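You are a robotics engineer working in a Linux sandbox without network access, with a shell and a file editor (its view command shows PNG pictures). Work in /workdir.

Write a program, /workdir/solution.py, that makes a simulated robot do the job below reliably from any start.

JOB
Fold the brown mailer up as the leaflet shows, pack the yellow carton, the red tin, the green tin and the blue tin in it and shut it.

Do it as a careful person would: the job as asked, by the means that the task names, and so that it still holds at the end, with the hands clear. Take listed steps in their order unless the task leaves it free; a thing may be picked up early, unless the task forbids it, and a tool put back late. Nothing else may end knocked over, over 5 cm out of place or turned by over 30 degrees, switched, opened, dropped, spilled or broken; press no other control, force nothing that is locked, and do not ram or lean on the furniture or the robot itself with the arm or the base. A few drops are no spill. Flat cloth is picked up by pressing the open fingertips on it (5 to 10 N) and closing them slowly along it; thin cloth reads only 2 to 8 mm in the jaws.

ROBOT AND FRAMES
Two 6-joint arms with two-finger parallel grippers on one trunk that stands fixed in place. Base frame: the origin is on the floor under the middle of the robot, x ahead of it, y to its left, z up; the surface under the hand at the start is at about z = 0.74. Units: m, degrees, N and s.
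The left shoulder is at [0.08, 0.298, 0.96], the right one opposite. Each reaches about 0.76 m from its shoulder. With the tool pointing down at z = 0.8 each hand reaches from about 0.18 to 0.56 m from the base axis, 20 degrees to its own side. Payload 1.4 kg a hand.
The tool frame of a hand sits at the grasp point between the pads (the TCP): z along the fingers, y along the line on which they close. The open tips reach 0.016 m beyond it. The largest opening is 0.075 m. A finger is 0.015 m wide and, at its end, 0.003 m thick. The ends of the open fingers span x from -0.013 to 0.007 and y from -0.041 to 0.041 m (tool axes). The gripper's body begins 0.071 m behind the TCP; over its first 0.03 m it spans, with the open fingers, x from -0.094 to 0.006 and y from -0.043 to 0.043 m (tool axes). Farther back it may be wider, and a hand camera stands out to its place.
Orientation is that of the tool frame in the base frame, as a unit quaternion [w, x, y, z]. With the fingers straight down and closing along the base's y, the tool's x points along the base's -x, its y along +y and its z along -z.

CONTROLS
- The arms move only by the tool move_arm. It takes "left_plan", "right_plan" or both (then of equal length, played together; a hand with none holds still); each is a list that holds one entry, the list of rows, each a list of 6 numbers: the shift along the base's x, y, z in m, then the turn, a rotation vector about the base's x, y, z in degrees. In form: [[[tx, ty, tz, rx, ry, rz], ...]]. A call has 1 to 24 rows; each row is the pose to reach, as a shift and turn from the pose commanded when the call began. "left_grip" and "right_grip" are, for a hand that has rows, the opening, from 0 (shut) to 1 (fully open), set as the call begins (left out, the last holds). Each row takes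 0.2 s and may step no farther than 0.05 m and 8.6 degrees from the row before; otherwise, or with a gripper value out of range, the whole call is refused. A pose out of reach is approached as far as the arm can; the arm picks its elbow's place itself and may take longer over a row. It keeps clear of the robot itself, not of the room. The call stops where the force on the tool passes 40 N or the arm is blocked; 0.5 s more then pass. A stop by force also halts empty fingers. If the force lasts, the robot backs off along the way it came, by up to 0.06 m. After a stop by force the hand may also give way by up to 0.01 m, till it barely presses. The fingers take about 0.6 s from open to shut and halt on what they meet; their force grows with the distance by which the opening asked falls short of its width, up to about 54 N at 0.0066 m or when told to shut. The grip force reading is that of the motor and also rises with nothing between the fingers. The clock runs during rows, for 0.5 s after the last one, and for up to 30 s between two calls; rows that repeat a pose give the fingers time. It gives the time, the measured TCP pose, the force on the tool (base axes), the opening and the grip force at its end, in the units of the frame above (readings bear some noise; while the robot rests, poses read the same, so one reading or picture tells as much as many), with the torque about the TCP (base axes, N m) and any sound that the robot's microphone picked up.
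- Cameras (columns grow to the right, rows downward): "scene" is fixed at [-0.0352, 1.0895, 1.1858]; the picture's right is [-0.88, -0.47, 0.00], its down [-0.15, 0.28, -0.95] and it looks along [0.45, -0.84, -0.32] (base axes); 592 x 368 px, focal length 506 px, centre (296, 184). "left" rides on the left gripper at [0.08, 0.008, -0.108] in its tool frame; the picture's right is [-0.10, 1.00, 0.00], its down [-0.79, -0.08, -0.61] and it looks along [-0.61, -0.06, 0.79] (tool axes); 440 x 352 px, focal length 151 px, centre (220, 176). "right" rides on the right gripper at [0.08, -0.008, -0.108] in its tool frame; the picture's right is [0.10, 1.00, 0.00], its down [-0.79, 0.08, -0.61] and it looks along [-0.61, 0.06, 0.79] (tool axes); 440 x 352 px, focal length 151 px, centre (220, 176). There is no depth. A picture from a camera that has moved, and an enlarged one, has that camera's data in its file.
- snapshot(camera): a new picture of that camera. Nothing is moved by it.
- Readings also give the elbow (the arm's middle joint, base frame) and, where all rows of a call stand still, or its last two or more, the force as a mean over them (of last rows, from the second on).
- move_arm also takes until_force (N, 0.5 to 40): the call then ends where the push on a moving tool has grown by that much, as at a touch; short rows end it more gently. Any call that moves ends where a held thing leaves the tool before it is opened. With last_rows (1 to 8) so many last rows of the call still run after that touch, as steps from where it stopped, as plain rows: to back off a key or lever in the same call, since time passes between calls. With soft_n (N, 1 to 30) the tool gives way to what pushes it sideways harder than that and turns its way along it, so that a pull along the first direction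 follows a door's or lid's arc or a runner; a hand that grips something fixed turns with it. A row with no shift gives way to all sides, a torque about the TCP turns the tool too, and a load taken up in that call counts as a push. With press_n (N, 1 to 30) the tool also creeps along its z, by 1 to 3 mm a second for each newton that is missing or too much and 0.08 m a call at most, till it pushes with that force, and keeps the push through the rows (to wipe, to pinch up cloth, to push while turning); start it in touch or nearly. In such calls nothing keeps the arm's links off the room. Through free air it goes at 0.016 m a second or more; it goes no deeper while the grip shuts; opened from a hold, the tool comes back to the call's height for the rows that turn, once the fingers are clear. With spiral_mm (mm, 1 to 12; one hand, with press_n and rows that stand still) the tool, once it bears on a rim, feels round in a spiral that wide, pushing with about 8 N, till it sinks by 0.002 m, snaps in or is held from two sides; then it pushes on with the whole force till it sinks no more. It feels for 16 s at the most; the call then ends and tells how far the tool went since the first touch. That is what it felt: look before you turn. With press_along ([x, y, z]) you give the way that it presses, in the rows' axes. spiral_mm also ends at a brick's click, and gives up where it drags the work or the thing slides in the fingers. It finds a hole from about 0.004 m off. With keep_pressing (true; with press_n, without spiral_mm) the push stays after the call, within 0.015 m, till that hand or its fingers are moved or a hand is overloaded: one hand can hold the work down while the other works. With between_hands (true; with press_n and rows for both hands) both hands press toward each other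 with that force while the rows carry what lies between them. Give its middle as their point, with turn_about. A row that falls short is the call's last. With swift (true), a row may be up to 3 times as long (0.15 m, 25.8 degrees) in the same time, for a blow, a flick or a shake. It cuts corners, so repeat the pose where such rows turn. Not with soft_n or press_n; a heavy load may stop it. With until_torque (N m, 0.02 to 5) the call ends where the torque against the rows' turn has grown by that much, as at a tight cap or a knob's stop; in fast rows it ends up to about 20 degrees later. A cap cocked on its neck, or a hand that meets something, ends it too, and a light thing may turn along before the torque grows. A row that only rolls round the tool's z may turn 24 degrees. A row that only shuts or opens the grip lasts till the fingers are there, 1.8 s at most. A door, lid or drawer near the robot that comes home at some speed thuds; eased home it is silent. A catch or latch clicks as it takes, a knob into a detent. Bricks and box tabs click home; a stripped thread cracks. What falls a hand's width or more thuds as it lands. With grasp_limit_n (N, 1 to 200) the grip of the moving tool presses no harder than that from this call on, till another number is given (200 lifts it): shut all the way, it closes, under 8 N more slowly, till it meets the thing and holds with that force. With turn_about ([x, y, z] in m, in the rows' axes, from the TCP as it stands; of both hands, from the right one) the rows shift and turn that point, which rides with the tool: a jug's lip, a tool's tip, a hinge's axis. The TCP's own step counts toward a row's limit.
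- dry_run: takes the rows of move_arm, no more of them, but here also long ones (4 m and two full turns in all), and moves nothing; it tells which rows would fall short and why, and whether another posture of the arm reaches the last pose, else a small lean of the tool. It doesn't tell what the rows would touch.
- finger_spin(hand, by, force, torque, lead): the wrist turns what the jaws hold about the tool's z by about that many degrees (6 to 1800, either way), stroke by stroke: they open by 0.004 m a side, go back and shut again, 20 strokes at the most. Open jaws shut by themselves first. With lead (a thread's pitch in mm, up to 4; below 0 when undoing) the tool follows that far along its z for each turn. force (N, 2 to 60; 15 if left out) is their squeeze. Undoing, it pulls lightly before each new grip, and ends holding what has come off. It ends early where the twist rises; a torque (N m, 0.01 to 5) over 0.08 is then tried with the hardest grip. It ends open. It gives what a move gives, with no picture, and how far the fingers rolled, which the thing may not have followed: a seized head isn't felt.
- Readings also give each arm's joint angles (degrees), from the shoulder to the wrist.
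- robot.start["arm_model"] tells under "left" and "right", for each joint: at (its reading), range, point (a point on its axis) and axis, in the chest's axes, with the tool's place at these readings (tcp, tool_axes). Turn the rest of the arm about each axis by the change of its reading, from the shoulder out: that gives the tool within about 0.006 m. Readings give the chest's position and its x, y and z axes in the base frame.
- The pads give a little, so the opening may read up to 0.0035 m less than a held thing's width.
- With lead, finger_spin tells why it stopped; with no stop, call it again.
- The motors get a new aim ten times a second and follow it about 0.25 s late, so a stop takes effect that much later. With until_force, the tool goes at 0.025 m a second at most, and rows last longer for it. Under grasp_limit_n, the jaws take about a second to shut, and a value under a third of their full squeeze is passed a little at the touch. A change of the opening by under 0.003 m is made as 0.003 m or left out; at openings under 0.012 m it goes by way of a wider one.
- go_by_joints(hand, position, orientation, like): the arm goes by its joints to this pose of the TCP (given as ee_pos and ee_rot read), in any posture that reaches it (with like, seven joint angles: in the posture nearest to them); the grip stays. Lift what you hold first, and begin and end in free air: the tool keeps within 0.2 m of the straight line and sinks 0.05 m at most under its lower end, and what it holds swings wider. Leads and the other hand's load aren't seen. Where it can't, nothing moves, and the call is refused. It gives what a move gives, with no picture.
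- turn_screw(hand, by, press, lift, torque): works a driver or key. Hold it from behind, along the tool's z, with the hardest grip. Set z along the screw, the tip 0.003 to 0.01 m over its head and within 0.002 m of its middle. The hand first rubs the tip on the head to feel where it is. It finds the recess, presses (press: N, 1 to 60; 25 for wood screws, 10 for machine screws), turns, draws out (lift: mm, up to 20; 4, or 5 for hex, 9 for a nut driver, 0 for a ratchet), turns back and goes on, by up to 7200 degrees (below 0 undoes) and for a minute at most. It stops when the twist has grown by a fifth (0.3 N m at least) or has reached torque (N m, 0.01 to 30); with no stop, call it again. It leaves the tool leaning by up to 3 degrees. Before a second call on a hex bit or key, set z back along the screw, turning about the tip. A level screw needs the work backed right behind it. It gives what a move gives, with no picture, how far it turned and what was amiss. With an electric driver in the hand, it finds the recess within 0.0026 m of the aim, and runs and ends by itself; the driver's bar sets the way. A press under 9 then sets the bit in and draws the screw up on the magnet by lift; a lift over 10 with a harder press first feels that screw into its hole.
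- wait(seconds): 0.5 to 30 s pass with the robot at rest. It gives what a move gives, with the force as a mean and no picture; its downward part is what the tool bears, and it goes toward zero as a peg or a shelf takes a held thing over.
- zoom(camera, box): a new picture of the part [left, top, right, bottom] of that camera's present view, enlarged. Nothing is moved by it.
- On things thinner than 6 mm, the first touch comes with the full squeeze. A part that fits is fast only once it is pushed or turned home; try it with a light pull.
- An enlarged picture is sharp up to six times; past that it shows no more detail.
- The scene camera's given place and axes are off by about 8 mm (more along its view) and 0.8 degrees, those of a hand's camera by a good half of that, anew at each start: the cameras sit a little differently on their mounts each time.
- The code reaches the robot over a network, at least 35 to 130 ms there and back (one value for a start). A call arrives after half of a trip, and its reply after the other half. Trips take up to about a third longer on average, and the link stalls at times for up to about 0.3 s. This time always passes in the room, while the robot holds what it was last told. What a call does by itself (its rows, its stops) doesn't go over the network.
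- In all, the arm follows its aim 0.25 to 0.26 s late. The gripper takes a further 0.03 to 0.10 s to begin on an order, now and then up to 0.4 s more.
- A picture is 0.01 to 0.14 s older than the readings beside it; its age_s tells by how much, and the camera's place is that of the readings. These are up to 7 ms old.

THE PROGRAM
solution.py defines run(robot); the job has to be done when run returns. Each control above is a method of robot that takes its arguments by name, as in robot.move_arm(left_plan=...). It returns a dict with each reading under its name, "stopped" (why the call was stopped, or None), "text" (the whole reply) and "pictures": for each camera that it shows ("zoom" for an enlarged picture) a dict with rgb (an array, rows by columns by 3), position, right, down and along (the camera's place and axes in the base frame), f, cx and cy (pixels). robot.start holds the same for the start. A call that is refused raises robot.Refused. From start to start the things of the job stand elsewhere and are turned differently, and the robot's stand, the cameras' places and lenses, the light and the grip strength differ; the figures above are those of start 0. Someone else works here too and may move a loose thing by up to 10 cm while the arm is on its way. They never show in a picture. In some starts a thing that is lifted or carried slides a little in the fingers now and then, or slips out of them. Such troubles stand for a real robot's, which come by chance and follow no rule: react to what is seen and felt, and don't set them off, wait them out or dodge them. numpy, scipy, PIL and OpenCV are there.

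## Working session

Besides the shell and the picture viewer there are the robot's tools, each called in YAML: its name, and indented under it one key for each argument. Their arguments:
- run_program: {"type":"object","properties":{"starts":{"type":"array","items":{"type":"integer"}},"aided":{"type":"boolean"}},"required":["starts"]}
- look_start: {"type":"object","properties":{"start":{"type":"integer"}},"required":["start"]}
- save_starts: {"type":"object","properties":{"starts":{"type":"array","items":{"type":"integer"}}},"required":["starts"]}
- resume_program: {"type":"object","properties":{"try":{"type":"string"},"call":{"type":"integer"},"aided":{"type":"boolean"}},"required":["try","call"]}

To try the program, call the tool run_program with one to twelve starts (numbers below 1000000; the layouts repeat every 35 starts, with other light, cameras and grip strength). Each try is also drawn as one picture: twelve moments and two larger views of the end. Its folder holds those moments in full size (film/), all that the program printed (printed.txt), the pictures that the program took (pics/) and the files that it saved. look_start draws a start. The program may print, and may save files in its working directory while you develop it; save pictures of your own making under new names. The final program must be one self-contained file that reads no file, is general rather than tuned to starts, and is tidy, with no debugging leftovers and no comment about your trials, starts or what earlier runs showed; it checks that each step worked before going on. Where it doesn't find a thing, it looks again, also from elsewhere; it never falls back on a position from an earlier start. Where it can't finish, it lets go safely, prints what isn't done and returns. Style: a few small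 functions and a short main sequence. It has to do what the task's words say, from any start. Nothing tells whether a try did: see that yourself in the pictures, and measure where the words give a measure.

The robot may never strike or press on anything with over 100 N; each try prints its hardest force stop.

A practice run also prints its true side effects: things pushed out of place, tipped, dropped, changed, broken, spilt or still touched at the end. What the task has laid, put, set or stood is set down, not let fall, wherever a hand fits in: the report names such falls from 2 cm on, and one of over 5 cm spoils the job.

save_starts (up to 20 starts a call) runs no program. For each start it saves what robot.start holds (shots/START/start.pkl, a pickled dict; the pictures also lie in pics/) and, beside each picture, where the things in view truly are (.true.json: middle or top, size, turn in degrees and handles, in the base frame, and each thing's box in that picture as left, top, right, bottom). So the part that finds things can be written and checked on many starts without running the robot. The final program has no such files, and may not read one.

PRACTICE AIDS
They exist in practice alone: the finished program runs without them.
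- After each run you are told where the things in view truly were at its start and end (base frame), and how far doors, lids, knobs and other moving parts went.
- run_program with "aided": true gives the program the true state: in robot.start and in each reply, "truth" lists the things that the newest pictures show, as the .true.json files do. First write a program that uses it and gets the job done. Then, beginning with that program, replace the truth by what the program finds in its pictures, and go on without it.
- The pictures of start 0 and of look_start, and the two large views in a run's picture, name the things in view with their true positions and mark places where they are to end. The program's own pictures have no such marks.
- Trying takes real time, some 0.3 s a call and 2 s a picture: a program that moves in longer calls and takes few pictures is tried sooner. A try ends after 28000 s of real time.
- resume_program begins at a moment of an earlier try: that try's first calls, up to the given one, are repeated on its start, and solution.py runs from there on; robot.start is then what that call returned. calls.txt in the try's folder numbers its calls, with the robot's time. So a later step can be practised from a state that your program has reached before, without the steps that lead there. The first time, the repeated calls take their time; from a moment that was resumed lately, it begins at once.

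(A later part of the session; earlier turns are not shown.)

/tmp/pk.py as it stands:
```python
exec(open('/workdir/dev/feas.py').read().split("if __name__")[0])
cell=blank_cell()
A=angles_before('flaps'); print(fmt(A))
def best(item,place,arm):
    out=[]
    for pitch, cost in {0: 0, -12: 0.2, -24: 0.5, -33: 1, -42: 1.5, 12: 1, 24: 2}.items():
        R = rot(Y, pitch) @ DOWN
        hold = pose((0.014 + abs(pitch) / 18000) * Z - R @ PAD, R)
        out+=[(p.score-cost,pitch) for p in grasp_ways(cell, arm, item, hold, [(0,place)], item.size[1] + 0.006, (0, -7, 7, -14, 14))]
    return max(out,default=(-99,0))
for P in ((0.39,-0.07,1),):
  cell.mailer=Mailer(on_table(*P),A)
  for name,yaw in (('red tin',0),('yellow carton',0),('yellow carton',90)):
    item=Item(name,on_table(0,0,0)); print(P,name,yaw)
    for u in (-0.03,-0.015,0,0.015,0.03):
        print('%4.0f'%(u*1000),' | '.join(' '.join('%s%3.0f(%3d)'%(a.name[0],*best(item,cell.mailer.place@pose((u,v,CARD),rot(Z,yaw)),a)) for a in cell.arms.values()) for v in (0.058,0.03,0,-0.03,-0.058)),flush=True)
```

resume_program:
  try: "096_start19"
  call: 1088
  aided: true

```text
start 19: the program ran to its end; ended at 1985 s after 50 calls; force stops 0; side effects: none; picture: runs/097_start19/film.png
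truly, at the start (base frame, m): brown mailer middle [0.439, -0.025, 0.741], turned -106.0 degrees; yellow carton middle [0.516, -0.301, 0.751], turned 102.0 degrees; brown mailer inside top [0.443, -0.026, 0.743], turned -106.0 degrees; red tin middle [0.448, 0.313, 0.75], turned 35.0 degrees; green tin middle [0.438, 0.482, 0.75], turned -42.0 degrees; blue tin middle [0.317, -0.322, 0.75], turned 8.0 degrees; brown mailer right front ear middle [0.313, -0.123, 0.741], turned to -0.0 degrees (shut 90.0, open 0.0); brown mailer right outer wall middle [0.402, -0.156, 0.741], turned to 0.0 degrees (shut 90.0, open 0.0); brown mailer right wall top middle [0.393, -0.19, 0.741], turned to 0.0 degrees (shut 90.0, open 0.0); brown mailer left front ear middle [0.382, 0.125, 0.741], turned to -0.0 degrees (shut 90.0, open 0.0); brown mailer right inner wall middle [0.383, -0.224, 0.741], turned to 0.0 degrees (shut 90.0, open 0.0); brown mailer front wall middle [0.347, 0.001, 0.741], turned to 0.0 degrees (shut 90.0, open 0.0); brown mailer left outer wall middle [0.476, 0.106, 0.741], turned to 0.0 degrees (shut 90.0, open 0.0); brown mailer right back ear middle [0.496, -0.175, 0.741], turned to 0.0 degrees (shut 90.0, open 0.0); brown mailer left wall top middle [0.486, 0.141, 0.741], turned to 0.0 degrees (shut 90.0, open 0.0); brown mailer left inner wall middle [0.495, 0.175, 0.741], turned to 0.0 degrees (shut 90.0, open 0.0)
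truly, at the end (base frame, m): brown mailer middle [0.354, -0.069, 0.741], turned -87.0 degrees; yellow carton middle [0.349, -0.128, 0.754], turned 2.0 degrees; brown mailer inside top [0.358, -0.068, 0.743], turned -87.0 degrees; red tin middle [0.374, -0.041, 0.753], turned 37.0 degrees; green tin middle [0.324, -0.016, 0.753], turned -36.0 degrees; blue tin middle [0.327, -0.074, 0.753], turned 39.0 degrees; brown mailer left lid wing middle [0.397, 0.05, 0.869], turned to 11.4 degrees (shut 90.0, open 0.0); brown mailer left wall top middle [0.348, 0.031, 0.806], turned to 93.2 degrees (shut 90.0, open 0.0); brown mailer right lid wing middle [0.416, -0.182, 0.87], turned to -1.7 degrees (shut 90.0, open 0.0); brown mailer tuck flap middle [0.372, -0.068, 0.937], turned to 68.4 degrees (shut 90.0, open 0.0); brown mailer left outer wall middle [0.348, 0.035, 0.774], turned to 89.6 degrees (shut 90.0, open 0.0); brown mailer right wall top middle [0.36, -0.169, 0.806], turned to 93.3 degrees (shut 90.0, open 0.0); brown mailer left inner wall middle [0.348, 0.028, 0.774], turned to 86.2 degrees (shut 90.0, open 0.0); brown mailer right outer wall middle [0.36, -0.172, 0.774], turned to 89.6 degrees (shut 90.0, open 0.0); brown mailer right inner wall middle [0.359, -0.165, 0.774], turned to 86.1 degrees (shut 90.0, open 0.0); brown mailer lid middle [0.409, -0.066, 0.868], turned to 6.2 degrees (shut 90.0, open 0.0)
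truly, parts that move: brown mailer right front ear turns from 90 (shut) to 0 (open) degrees: -0 at the start, -28.5 to 150.3 on the way, 89.6 at the end; brown mailer right outer wall turns from 90 (shut) to 0 (open) degrees: 0 at the start, -0.2 to 90.4 on the way, 89.6 at the end; brown mailer right wall top turns from 90 (shut) to 0 (open) degrees: 0 at the start, -2.9 to 99.3 on the way, 93.3 at the end; brown mailer left front ear turns from 90 (shut) to 0 (open) degrees: -0 at the start, -52.4 to 149.9 on the way, 89.6 at the end; brown mailer right inner wall turns from 90 (shut) to 0 (open) degrees: 0 at the start, -0.1 to 108.6 on the way, 86.1 at the end; brown mailer front wall turns from 90 (shut) to 0 (open) degrees: 0 at the start, 0 to 153.1 on the way, 91.1 at the end; brown mailer left outer wall turns from 90 (shut) to 0 (open) degrees: 0 at the start, -0.2 to 90.4 on the way, 89.6 at the end; brown mailer right back ear turns from 90 (shut) to 0 (open) degrees: 0 at the start, -36.2 to 154.4 on the way, 89.6 at the end
!!! NOT DONE fold the left wing 1138
end 1138 real 978 cpu 4
```

resume_program:
  try: "096_start19"
  call: 1355
  aided: true

```text
start 19: the program ran to its end; ended at 2512 s after 61 calls; force stops 0; side effects: none; picture: runs/098_start19/film.png
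truly, at the start (base frame, m): brown mailer middle [0.439, -0.025, 0.741], turned -106.0 degrees; yellow carton middle [0.516, -0.301, 0.751], turned 102.0 degrees; brown mailer inside top [0.443, -0.026, 0.743], turned -106.0 degrees; red tin middle [0.448, 0.313, 0.75], turned 35.0 degrees; green tin middle [0.438, 0.482, 0.75], turned -42.0 degrees; blue tin middle [0.317, -0.322, 0.75], turned 8.0 degrees; brown mailer right front ear middle [0.313, -0.123, 0.741], turned to -0.0 degrees (shut 90.0, open 0.0); brown mailer right outer wall middle [0.402, -0.156, 0.741], turned to 0.0 degrees (shut 90.0, open 0.0); brown mailer right wall top middle [0.393, -0.19, 0.741], turned to 0.0 degrees (shut 90.0, open 0.0); brown mailer left front ear middle [0.382, 0.125, 0.741], turned to -0.0 degrees (shut 90.0, open 0.0); brown mailer right inner wall middle [0.383, -0.224, 0.741], turned to 0.0 degrees (shut 90.0, open 0.0); brown mailer front wall middle [0.347, 0.001, 0.741], turned to 0.0 degrees (shut 90.0, open 0.0); brown mailer left outer wall middle [0.476, 0.106, 0.741], turned to 0.0 degrees (shut 90.0, open 0.0); brown mailer right back ear middle [0.496, -0.175, 0.741], turned to 0.0 degrees (shut 90.0, open 0.0); brown mailer left wall top middle [0.486, 0.141, 0.741], turned to 0.0 degrees (shut 90.0, open 0.0); brown mailer left inner wall middle [0.495, 0.175, 0.741], turned to 0.0 degrees (shut 90.0, open 0.0)
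truly, at the end (base frame, m): brown mailer middle [0.351, -0.025, 0.741], turned -131.0 degrees; green tin middle [0.368, 0.045, 0.753], turned -77.0 degrees; brown mailer left wall top middle [0.417, 0.05, 0.806], turned to 91.9 degrees (shut 90.0, open 0.0); brown mailer left lid wing middle [0.407, 0.047, 0.798], turned to 92.6 degrees (shut 90.0, open 0.0); brown mailer right wall top middle [0.285, -0.1, 0.806], turned to 92.1 degrees (shut 90.0, open 0.0); brown mailer tuck flap middle [0.306, 0.014, 0.807], turned to 101.1 degrees (shut 90.0, open 0.0); brown mailer left front ear middle [0.39, 0.074, 0.773], turned to 89.6 degrees (shut 90.0, open 0.0); brown mailer right lid wing middle [0.286, -0.091, 0.798], turned to 89.6 degrees (shut 90.0, open 0.0); brown mailer lid middle [0.352, -0.026, 0.821], turned to 75.3 degrees (shut 90.0, open 0.0); brown mailer left outer wall middle [0.419, 0.053, 0.774], turned to 89.6 degrees (shut 90.0, open 0.0); brown mailer right outer wall middle [0.282, -0.103, 0.774], turned to 89.6 degrees (shut 90.0, open 0.0); brown mailer front wall middle [0.302, 0.017, 0.774], turned to 90.1 degrees (shut 90.0, open 0.0); brown mailer back wall middle [0.398, -0.067, 0.774], turned to 91.2 degrees (shut 90.0, open 0.0)
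truly, parts that move: brown mailer right front ear turns from 90 (shut) to 0 (open) degrees: -0 at the start, -0 to -0 on the way, -0 at the end; brown mailer right outer wall turns from 90 (shut) to 0 (open) degrees: 0 at the start, 0 to 89.6 on the way, 89.6 at the end; brown mailer right wall top turns from 90 (shut) to 0 (open) degrees: 0 at the start, 0 to 93.3 on the way, 92.1 at the end; brown mailer left front ear turns from 90 (shut) to 0 (open) degrees: -0 at the start, -0 to 89.6 on the way, 89.6 at the end; brown mailer right inner wall turns from 90 (shut) to 0 (open) degrees: 0 at the start, 0 to 87.3 on the way, 87.3 at the end; brown mailer front wall turns from 90 (shut) to 0 (open) degrees: 0 at the start, 0 to 91.2 on the way, 90.1 at the end; brown mailer left outer wall turns from 90 (shut) to 0 (open) degrees: 0 at the start, 0 to 89.6 on the way, 89.6 at the end; brown mailer right back ear turns from 90 (shut) to 0 (open) degrees: 0 at the start, 0 to 0 on the way, 0 at the end
!!! NOT DONE shut the lid 1392
!!! NOT DONE shut the lid 1414
end 1416 real 346 cpu 5
```

```bash
cd /workdir; ls runs | tail -8; cat src/85_closing.py; cat src/86_steps.py
```

```text
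096_start36
096_start39
096_start41
096_start42
096_start7
096_start71
097_start19
098_start19


# ---------------------------------------------------------------- shutting

def astride(R, point, toward, gap):
    """The pose with the tip of one pad at a point, and the other pad a gap away on this side of it."""
    return pose(point - R @ (TIP - np.sign(R[:, 1] @ toward) * gap / 2 * Y), R)


def wing_ways(cell, arm, bend=154, radius=0.037):
    """Ways to push a wing round with one finger, and to squeeze it toward the lid, which the other finger backs."""
    mailer, name = cell.mailer, arm.name + ' wing'
    rest, back = mailer.angles[name], -mailer.way('lid', Z)
    bends = np.r_[rest - 14, np.linspace(rest, 90, 4), 110, 128, 144, bend]
    shapes = [mailer.folded({name: max(a, rest)}) for a in bends]
    points = [mailer.folded({name: a}).point(name, -0.02, radius, -CARD / 2 - 0.003 * (a < 70)) for a in bends]
    gaps = [0.05 if a <= 90 else (mailer.point('lid', 0, 0, -CARD / 2) - point) @ back + max(130 - a, 0) / 4000 for a, point in zip(bends, points)]
    ways = []
    for lean, toward, spin, cost in choices(near(65, 10, 2, 0.7), near(90, 8, 2, 1.5), {90: 0, -90: 0}):
        R = mailer.place[:3, :3] @ leaning(lean, arm.side * toward, spin)
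        ways.append((cost, [astride(R, point, back, gap) for point, gap in zip(points, gaps)]))
    return rank(cell, arm, ways, shapes, gaps, [name, 'lid'], count=3, depth=0.075)


def squeeze_flap(cell, stroke, back):
    """Play a stroke that ends in a squeeze, stay there while the crease sets, and go some poses back."""
    approach(cell, stroke)
    arm, steps = stroke.arm, list(zip(stroke.tools, stroke.gaps))
    for tool, gap in steps[1:] + steps[-1:]:
        cell.shove(arm, [tool], 0.6, grip=gap, pace=0.005, rest=1)
    cell.robot.wait(seconds=8)
    for tool, gap in steps[::-1][1:back + 1]:
        cell.follow(arm, [tool], grip=gap)
    let_go(cell, arm, -0.04 * arm.tool[:3, 2])


def wedge(mailer, steps):
    """The shapes with lid and tuck as they are and then at these angles, the front fingertip's places, and the ways to the rear one."""
    lid, tuck = mailer.angles['lid'], mailer.angles['tuck']
    steps = [(lid, tuck), (lid, tuck), (max(lid, 18), tuck + 8)] + [(max(a, lid), b) for a, b in steps]
    shapes = [mailer.folded({'lid': a, 'tuck': b}) for a, b in steps]
    on_tuck, on_lid = (np.array([shape.point(name, 0, out, -CARD / 2) for shape in shapes]) for name, out in (('tuck', 0.04), ('lid', 0.085)))
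    chords = on_lid - on_tuck
    chords[:2] = chords[2] + 0.004 * unit(chords[2])
    return shapes, on_tuck, chords


def rank_wedge(cell, arm, shapes, on_tuck, chords, alongs, leans, depth):
    crease, gaps, ways = cell.mailer.way('lid', Y), np.linalg.norm(chords, axis=1), []
    for along, lean, spin, cost in choices(alongs, leans, {1: 0, -1: 0}):
        path = []
        for point, across, gap in zip(on_tuck, unit(chords), gaps):
            z = rot(across, -arm.side * lean) @ np.cross(crease, across)
            path.append(astride(axes(z, np.cross(spin * across, z)), point + arm.side * along * crease, across, gap))
        ways.append((cost, [moved(path[0], 0.02 * unit(np.cross(chords[0], crease)))] + path[1:]))
    return rank(cell, arm, ways, shapes, gaps, ['lid', 'tuck', 'front', arm.name + ' wing'], count=3, depth=depth)


def crimp_ways(cell, arm):
    """Ways to take lid and tuck between the jaws and to squeeze them together, so that the tuck stays square by itself."""
    steps = [(20, 88), (20, 105), (16, 122), (12, 138)]
    return rank_wedge(cell, arm, *wedge(cell.mailer, steps), near(0.05, 0.012, 1, 1), near(60, 6, 4, 0.5), 0.075)


def shut_ways(cell, arm):
    """Ways to take lid and tuck between the jaws, to squeeze the tuck in, and to bring the lid down with the rear finger."""
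    steps = [(20, 108), (40, 108), (60, 108), (71, 106), (73, 100), (77, 97), (84, 93), (89, 90)]
    shapes, on_tuck, chords = wedge(cell.mailer, steps)
    loose = [gap * cell.mailer.way('base', [cosd(slope), 0, sind(slope)]) for gap, slope in ((0.05, 16), (0.052, 0), (0.056, -6), (0.056, -8))]
    on_tuck[-4:], chords[-4:] = on_tuck[-4:] + chords[-4:] - loose, loose
    first = -3 if cell.mailer.angles['lid'] > 70 else 0
    return rank_wedge(cell, arm, shapes[first:], on_tuck[first:], chords[first:], near(0, 0.02, 2, 1), near(0, 12, 3, 1), 0.02)


def shut_lid(cell, stroke):
    approach(cell, stroke)
    arm, tools = stroke.arm, stroke.tools
    for tool, gap in zip(tools[1:], stroke.gaps[1:]):
        cell.shove(arm, [tool], 0.6, grip=gap, pace=0.005, rest=1)
    rear = np.sign(tools[-1][:3, 1] @ cell.mailer.way('base', X)) * Y
    arm.lead, arm.push, arm.push_at = arm.lead / 2, -10 * Z, TIP + arm.gap / 2 * rear
    cell.follow(arm, tools[-1:], rest=2)
    cell.robot.wait(seconds=30)
    let_go(cell, arm, 0.06 * Z)


# ---------------------------------------------------------------- the steps of the leaflet

class Fold:
    """One step: the hands and strokes that can do it, the other hand's hold, and the crease angles that it leaves.

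    It has worked where the first of these creases stands within the span. A step that serves another is due whenever that one is.
    """

    def __init__(self, what, hands, ways, play, hold, leaves, span, serves=None):
        self.what, self.hands, self.ways, self.play, self.hold = what, hands, ways, play, hold
        self.leaves, self.span, self.serves = leaves, span, serves

    def angle(self, mailer):
        return mailer.angles[next(iter(self.leaves))]

    def stands(self, cell):
        return self.span[0] <= self.angle(cell.mailer) <= self.span[1]

    def due(self, cell):
        return self.serves.due(cell) if self.serves else not self.stands(cell)

    def plan(self, cell):
        """The best stroke with its hold, and their score; None where there is no way."""
        strokes, plans = [stroke for name in self.hands for stroke in self.ways(cell, cell.arms[name])], []
        for stroke in sorted(strokes, key=lambda stroke: -stroke.score):
            if self.hold is None:
                return stroke.score, stroke, None
            if not plans or stroke.score + 6 > max(plan[0] for plan in plans):
                plans += [(stroke.score + hold.score, stroke, hold)
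                          for hold in self.hold.ways(cell, cell.other(stroke.arm), stroke.shapes, stroke.balls())]
        return max(plans, key=lambda plan: plan[0], default=None)

    def do(self, cell, stroke, hold):
        """Play the stroke, clear the hands away, and look at what came of it. Tells whether it has worked."""
        busy, played = (hold or stroke).arm, False
        cell.park(cell.other(busy))
        try:
            if hold:
                self.hold.take(cell, hold)
                busy = stroke.arm
            self.play(cell, stroke)
            played = True
        except Failed:
            withdraw(cell, busy)
        if hold and busy is stroke.arm:
            self.hold.leave(cell, hold.arm)
        was, leaves = cell.mailer.angles, {name: a for name, a in self.leaves.items() if name not in cell.locked}
        spans = {name: (was[name] - 12, was[name] + 40) for name in HINGES if name in cell.loose and 'wing' in name}
        spans |= {name: (min(a, was[name]) - 12, max(a, was[name]) + 12) for name, a in leaves.items()}
        cell.mailer = cell.mailer.folded(leaves if played else {})
        cell.inspect(spans)
        return played and self.stands(cell)


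class Pry(Fold):
    """A step that only has to get a panel's edge off the table, by whichever crease."""

    def __init__(self, name, width, alongs, roll, force, rest, least):
        super().__init__('pry up the ' + name, SIDE, partial(pry_ways, name=name, width=width, alongs=alongs, best=roll),
                         partial(pry_up, force=force), None, {name: rest}, (least, 360))

    def angle(self, mailer):
        return sum(mailer.angles[name] for name in lineage(*self.leaves))


class Raise(Fold):
    """A step that has to leave a side half up, and its upper part bent over."""

    def __init__(self, side):
        super().__init__(f'raise the {side} side', [side], side_raise_ways, raise_side,
                         Press((0, -0.02, 0.02), SIDE[side] * np.array([-0.03, -0.06, 0])), side_angles(side, 50, 50, 24), (35, 100))

    def angle(self, mailer):
        outer, top, inner = (mailer.angles[name] for name in self.leaves)
        return min(outer, top + inner - 10)


class Latch(Fold):
    """A step that rolls a side over till its tabs are heard to click, which fixes its ears and the end walls too."""

    def __init__(self, side, hold):
        leaves = dict.fromkeys([side + part for part in (' outer', ' top', ' inner', ' front ear', ' back ear')] + ['front', 'back'], 90)
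        super().__init__(f'roll over the {side} side', [side], side_roll_ways, roll_side, hold, leaves, (80, 100))

    def due(self, cell):
        return not cell.locked.issuperset(self.leaves)

    def do(self, cell, stroke, hold):
        if not super().do(cell, stroke, hold) or cell.clicks < 2:
            return False
        cell.mailer, cell.clicks = cell.mailer.folded(self.leaves), 0
        cell.locked |= set(self.leaves)
        cell.loose -= cell.locked
        return True


def ear(side, end, far=155, serves=None):
    """An ear has to stand square: farther out it would jam the side wall as that comes up."""
    return Fold(f'turn in the {side} {end} ear', [side], partial(ear_ways, end=end, far=far), partial(sweep, free=2, back=4, lag=0.01),
                Press((0, -0.02, 0.02), SIDE[side] * np.array([0, -0.03, -0.06])), {f'{side} {end} ear': 90, end: 84}, (62, 120), serves)


def straight_wing(side):
    name = side + ' wing'
    return Fold(f'straighten the {name}', [side], partial(flap_ways, name=name, points={(0.205, 0.127): 0}, far={name: -24}, rest={name: -2}),
                turn_flap, Press((0, -0.02, 0.02), SIDE[side] * np.array([-0.06, -0.03, -0.15])), {name: -2}, (-20, 10))


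def wing(side):
    return Fold(f'fold the {side} wing', [side], wing_ways, partial(squeeze_flap, back=4), Pinch(), {side + ' wing': 93}, (84, 112))


END_WALLS = [
    Pry('right wing', 0.0568, near(0.017, 0.012, 1, 2), 42, 21, 17, 9),
    Pry('front', 0.0646, {-0.05: 0, 0.05: 0, -0.075: 2, 0.075: 2}, 50, 27, 26, 10),
    Fold('fold up the front wall', SIDE, front_wall_ways, partial(sweep, free=2, back=5, most=1.3, way=Z, seconds=25),
         Press((0.04, 0.055), (0, -0.04, 0.04)), {'front': 87, 'left front ear': -20, 'right front ear': -20}, (81, 105)),
    Fold('lift the lid', ['right'], lid_lift_ways, partial(sweep, free=3, back=2, way=Z),
         Press((0, -0.015), (0.03, 0.06, 0)), {'back': 50, 'lid': 4, 'right wing': 25}, (36, 105)),
    Fold('fold up the back wall', ['right'], back_wall_ways, partial(sweep, free=2, back=5, most=1.3, seconds=25),
         Press((0, 0.02, -0.02), (0.19, 0.205)), {'back': 88, 'right wing': 20, 'left wing': 0, 'left back ear': -17, 'right back ear': -17}, (81, 105)),
    straight_wing('right')]
RAISING = {side: Raise(side) for side in SIDE}
SIDE_WALLS = [
    *[Pry(side + ' inner', 0.0643, {0: 0, -0.008: 1}, 42, 24, 18, 7) for side in SIDE],
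    *[ear(side, end) for side in SIDE for end in ('back', 'front')], *map(straight_wing, SIDE),
    Fold('draw the end walls upright', ['right'], upright_ways, draw_upright, None, {'front': 88, 'back': 88}, (80, 105), RAISING['left']),
    RAISING['left'], Latch('left', RAISING['left'].hold),
    *[ear('right', end, 148, RAISING['right']) for end in ('back', 'front')],
    RAISING['right'], Latch('right', Pinch())]
FLAPS = [
    Fold('fold the tuck', SIDE, partial(flap_ways, name='tuck', points={(0.278, 0.06): 0, (0.278, 0.04): 1, (0.278, 0.02): 2},
                                        far={'tuck': 105, 'lid': -40}, rest={'tuck': 62, 'lid': 8}), turn_flap,
         Pinch(), {'tuck': 62, 'lid': -3}, (48, 115)),
    Fold('crimp the tuck', SIDE, crimp_ways, partial(squeeze_flap, back=6), None, {'tuck': 82, 'lid': 4}, (72, 115)),
    wing('left'), wing('right')]
LID = [Fold('shut the lid', SIDE, shut_ways, shut_lid, None, {'lid': 90, 'tuck': 90}, (84, 100))]
```

```bash
cd /workdir; cat runs/097_start19/notes.txt | tail -40; echo ------; cat runs/098_start19/notes.txt | tail -40; cat dev/pk.py; cat dev/e1.py
```

```text
== resumed /workdir/runs/096_start19/state_1088.pkl
== 1088 fold the left wing left 9/3  (real 917, waited 0)
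   [1093] approach<take [364.8 -71.    0.9] err [ 2.8  2.  -0.1] n550 s0.002 RI=90(86)
   [1103] take<do [366.9 -72.1   0.9] err [ 2.9  0.9 -0.1] n472 s0.002 LI=90(86) RI=90(86)
   [1109] peek squeeze_flap: [364. -73.   1. 741.   0.] front=90 RFE=90 RI=86 RT=93 RO=90 LBE=90 RBE=90 LT=93 LO=90 LI=86
   [1111] peek squeeze_flap: [364. -73.   1. 742.   0.] LW=6 front=90 RFE=90 RI=86 RT=93 RO=90 LBE=90 LT=93 RBE=90 LO=90 LI=86
   [1113] peek squeeze_flap: [364. -73.   1. 743.   1.] LW=19 front=91 RFE=90 RI=86 RT=93 RO=90 LT=93 LBE=90 LO=90 LI=86 RBE=90
   [1115] peek squeeze_flap: [362. -74.   1. 742.   1.] LW=28 front=91 RFE=90 RI=86 RT=93 RO=90 LT=93 LBE=90 LO=90 LI=86 lid=22
   [1117] peek squeeze_flap: [359. -73.   2. 742.   0.] LW=11 front=91 RFE=90 RI=86 RT=93 RO=90 LT=93 lid=23 LBE=90 LI=86 LO=90
   [1119] peek squeeze_flap: [359. -73.   2. 742.   0.] LW=11 front=91 RFE=90 RI=86 RT=93 lid=23 RO=90 LT=93 LBE=90 LI=86 LO=90
   [1121] peek squeeze_flap: [359. -73.   2. 742.   0.] front=91 LW=11 RFE=90 lid=20 RI=86 RT=93 RO=90 LT=93 LBE=90 back=91 LI=86
   [1123] peek squeeze_flap: [359. -73.   2. 741.   0.] front=91 LW=11 RFE=90 lid=15 RI=86 RT=93 RO=90 LT=93 LBE=90 back=91 LI=86
   [1125] peek squeeze_flap: [359. -73.   2. 741.   0.] front=91 LW=11 RFE=90 lid=14 RI=86 RT=93 RO=90 LT=93 LBE=90 back=91 LI=86
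   [1138] inspect<do [356.5 -66.2   3.4] err [2.5 2.8 0.4] n870 s0.011 tuck=76(68) LW=14(11) LI=90(86) RW=0(-2)
   !!! NOT DONE fold the left wing 1138
== end 1138 real 978 waited 59 cpu 4
------
== resumed /workdir/runs/096_start19/state_1355.pkl
== 1355 shut the lid right 10  (real 256, waited 0)
   [1360] approach<shut_lid [360.9 -30.1 -40. ] err [1.9 2.9 0. ] n571 s0.003 
   [1364] peek shut_lid: [359. -33. -40. 741.   0.] tuck=87 lid=4 RW=90 LW=93 back=90 RT=92 LT=92 RI=87 front=90 LO=90 LFE=90
   [1366] peek shut_lid: [359. -33. -40. 741.   0.] tuck=102 lid=15 RW=90 LW=93 back=91 RT=92 LT=92 front=90 RI=87 LO=90 LFE=90
   [1368] peek shut_lid: [355. -30. -41. 741.   0.] tuck=114 lid=16 RW=90 LW=93 RT=92 back=91 LT=92 front=90 RI=87 LO=90 LFE=90
   [1370] peek shut_lid: [351. -26. -41. 741.   0.] tuck=128 lid=27 RW=90 LW=93 RT=92 back=91 front=90 LT=92 RI=87 LO=90 LFE=90
   [1372] peek shut_lid: [351. -26. -41. 741.   0.] tuck=128 lid=49 RW=90 front=90 LW=93 RT=92 back=91 LT=92 RI=87 LFE=90 LO=90
   [1374] peek shut_lid: [351. -26. -41. 741.   0.] tuck=125 lid=67 front=90 RW=90 RT=92 LW=93 back=91 RI=87 LT=92 LFE=90 LO=90
   [1376] peek shut_lid: [351. -26. -41. 741.   0.] tuck=119 lid=72 front=90 RW=90 RT=92 LW=93 RI=87 LT=92 back=91 LFE=90 LO=90
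   [1378] peek shut_lid: [350. -26. -41. 741.   0.] lid=71 tuck=108 front=90 RW=90 RT=92 LW=93 LT=92 back=91 RI=87 LFE=90 LO=90
   [1380] peek shut_lid: [350. -26. -41. 741.   0.] lid=81 tuck=98 front=90 RW=90 RT=92 LW=93 back=91 RI=87 LT=92 LFE=90 LO=90
   [1382] peek shut_lid: [350. -26. -41. 741.   0.] lid=81 tuck=98 front=90 RW=90 RT=92 LW=93 back=91 RI=87 LT=92 LFE=90 LO=90
   [1385] held: [350. -25. -41. 741.   0.] lid=81 tuck=98 front=90 RW=90 RT=92 LW=93 back=91 RI=87 LT=92 LFE=90 LO=90
   [1387] released: [350. -25. -41. 741.   0.] lid=75 tuck=101 front=90 RW=90 RT=92 LW=93 LT=92 RI=87 back=91 LFE=90 LO=90
   [1392] inspect<do [352.6 -23.6 -40.9] err [2.6 1.4 0.1] n915 s0.003 lid=76(75) tuck=95(101) LW=91(93) RW=88(90)
   !!! NOT DONE shut the lid 1392
== 1392 shut the lid left 12  (real 304, waited 46)
   [1397] approach<shut_lid [352.7 -23.8 -40.8] err None n695 s0.005 tuck=95(101)
   [1402] peek shut_lid: [350. -25. -41. 741.   0.] tuck=98 lid=81 front=90 LW=93 RW=90 LT=92 RT=92 LFE=90 back=91 LI=88 RI=87 LO=90 RO=90
   [1404] peek shut_lid: [350. -25. -41. 741.   0.] lid=81 tuck=98 front=90 LW=93 RW=90 RT=92 LT=92 LFE=90 back=91 RI=87 LI=88 RO=90 LO=90
   [1407] held: [351. -25. -41. 741.   0.] lid=81 tuck=98 front=90 LW=93 RW=90 RT=92 LT=92 LFE=90 back=91 RI=87 LI=88 RO=90 LO=90
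   [1409] released: [351. -25. -41. 741.   0.] lid=75 tuck=101 front=90 LW=93 RW=90 RT=92 LT=92 LFE=90 back=91 RI=87 LI=88 RO=90 LO=90
   [1414] inspect<do [352.6 -23.  -41. ] err [1.6 2.  0. ] n911 s0.003 lid=76(75) tuck=92(101) LW=91(93) RW=88(90)
   !!! NOT DONE shut the lid 1414
   [1416] later: [351. -25. -41. 741.   0.] LT=92 LW=93 RT=92 tuck=101 LFE=90 RW=90 lid=75 LO=90 RO=90 RI=87 front=90 back=91
== end 1416 real 346 waited 86 cpu 5
@wrap(Cell, 'shove')
def _(old, self, *a, **k):
    old(self, *a, **k); who = callers(1, 3)
    if who in PEEK: peek(self, 'peek ' + who)
@wrap(Cell, 'follow')
def _(old, self, *a, **k):
    r = old(self, *a, **k); who = sys._getframe(2).f_code.co_name
    if who in PEEK_FOLLOW: peek(self, f'peek {who} gap {a[0].gap * 1000:.1f}')
    return r
@wrap(None, 'let_go')
def _(old, cell, *a, **k):
    old(cell, *a, **k)
    if callers(1, 3) == 'roll_side': peek(cell, 'after roll_side')
PEEK, PEEK_FOLLOW = ('raise_side', 'roll_side', 'shut_lid'), ('squeeze_side',)
PEEK, PEEK_FOLLOW = ('shut_lid', 'squeeze_flap'), ()
@wrap(None, 'let_go')
def _(old, cell, *a, **k):
    who = callers(1, 3)
    if who == 'shut_lid': peek(cell, 'held')
    old(cell, *a, **k)
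    if who == 'shut_lid': peek(cell, 'released')
def experiment(spy):
    cell = resume(spy)
    if spy.n == 1088: once(cell, step('fold the left wing'))
    else:
        for _ in range(2):
            if once(cell, LID[0]): break
        spy.wait(seconds=30); peek(cell, 'later')
```

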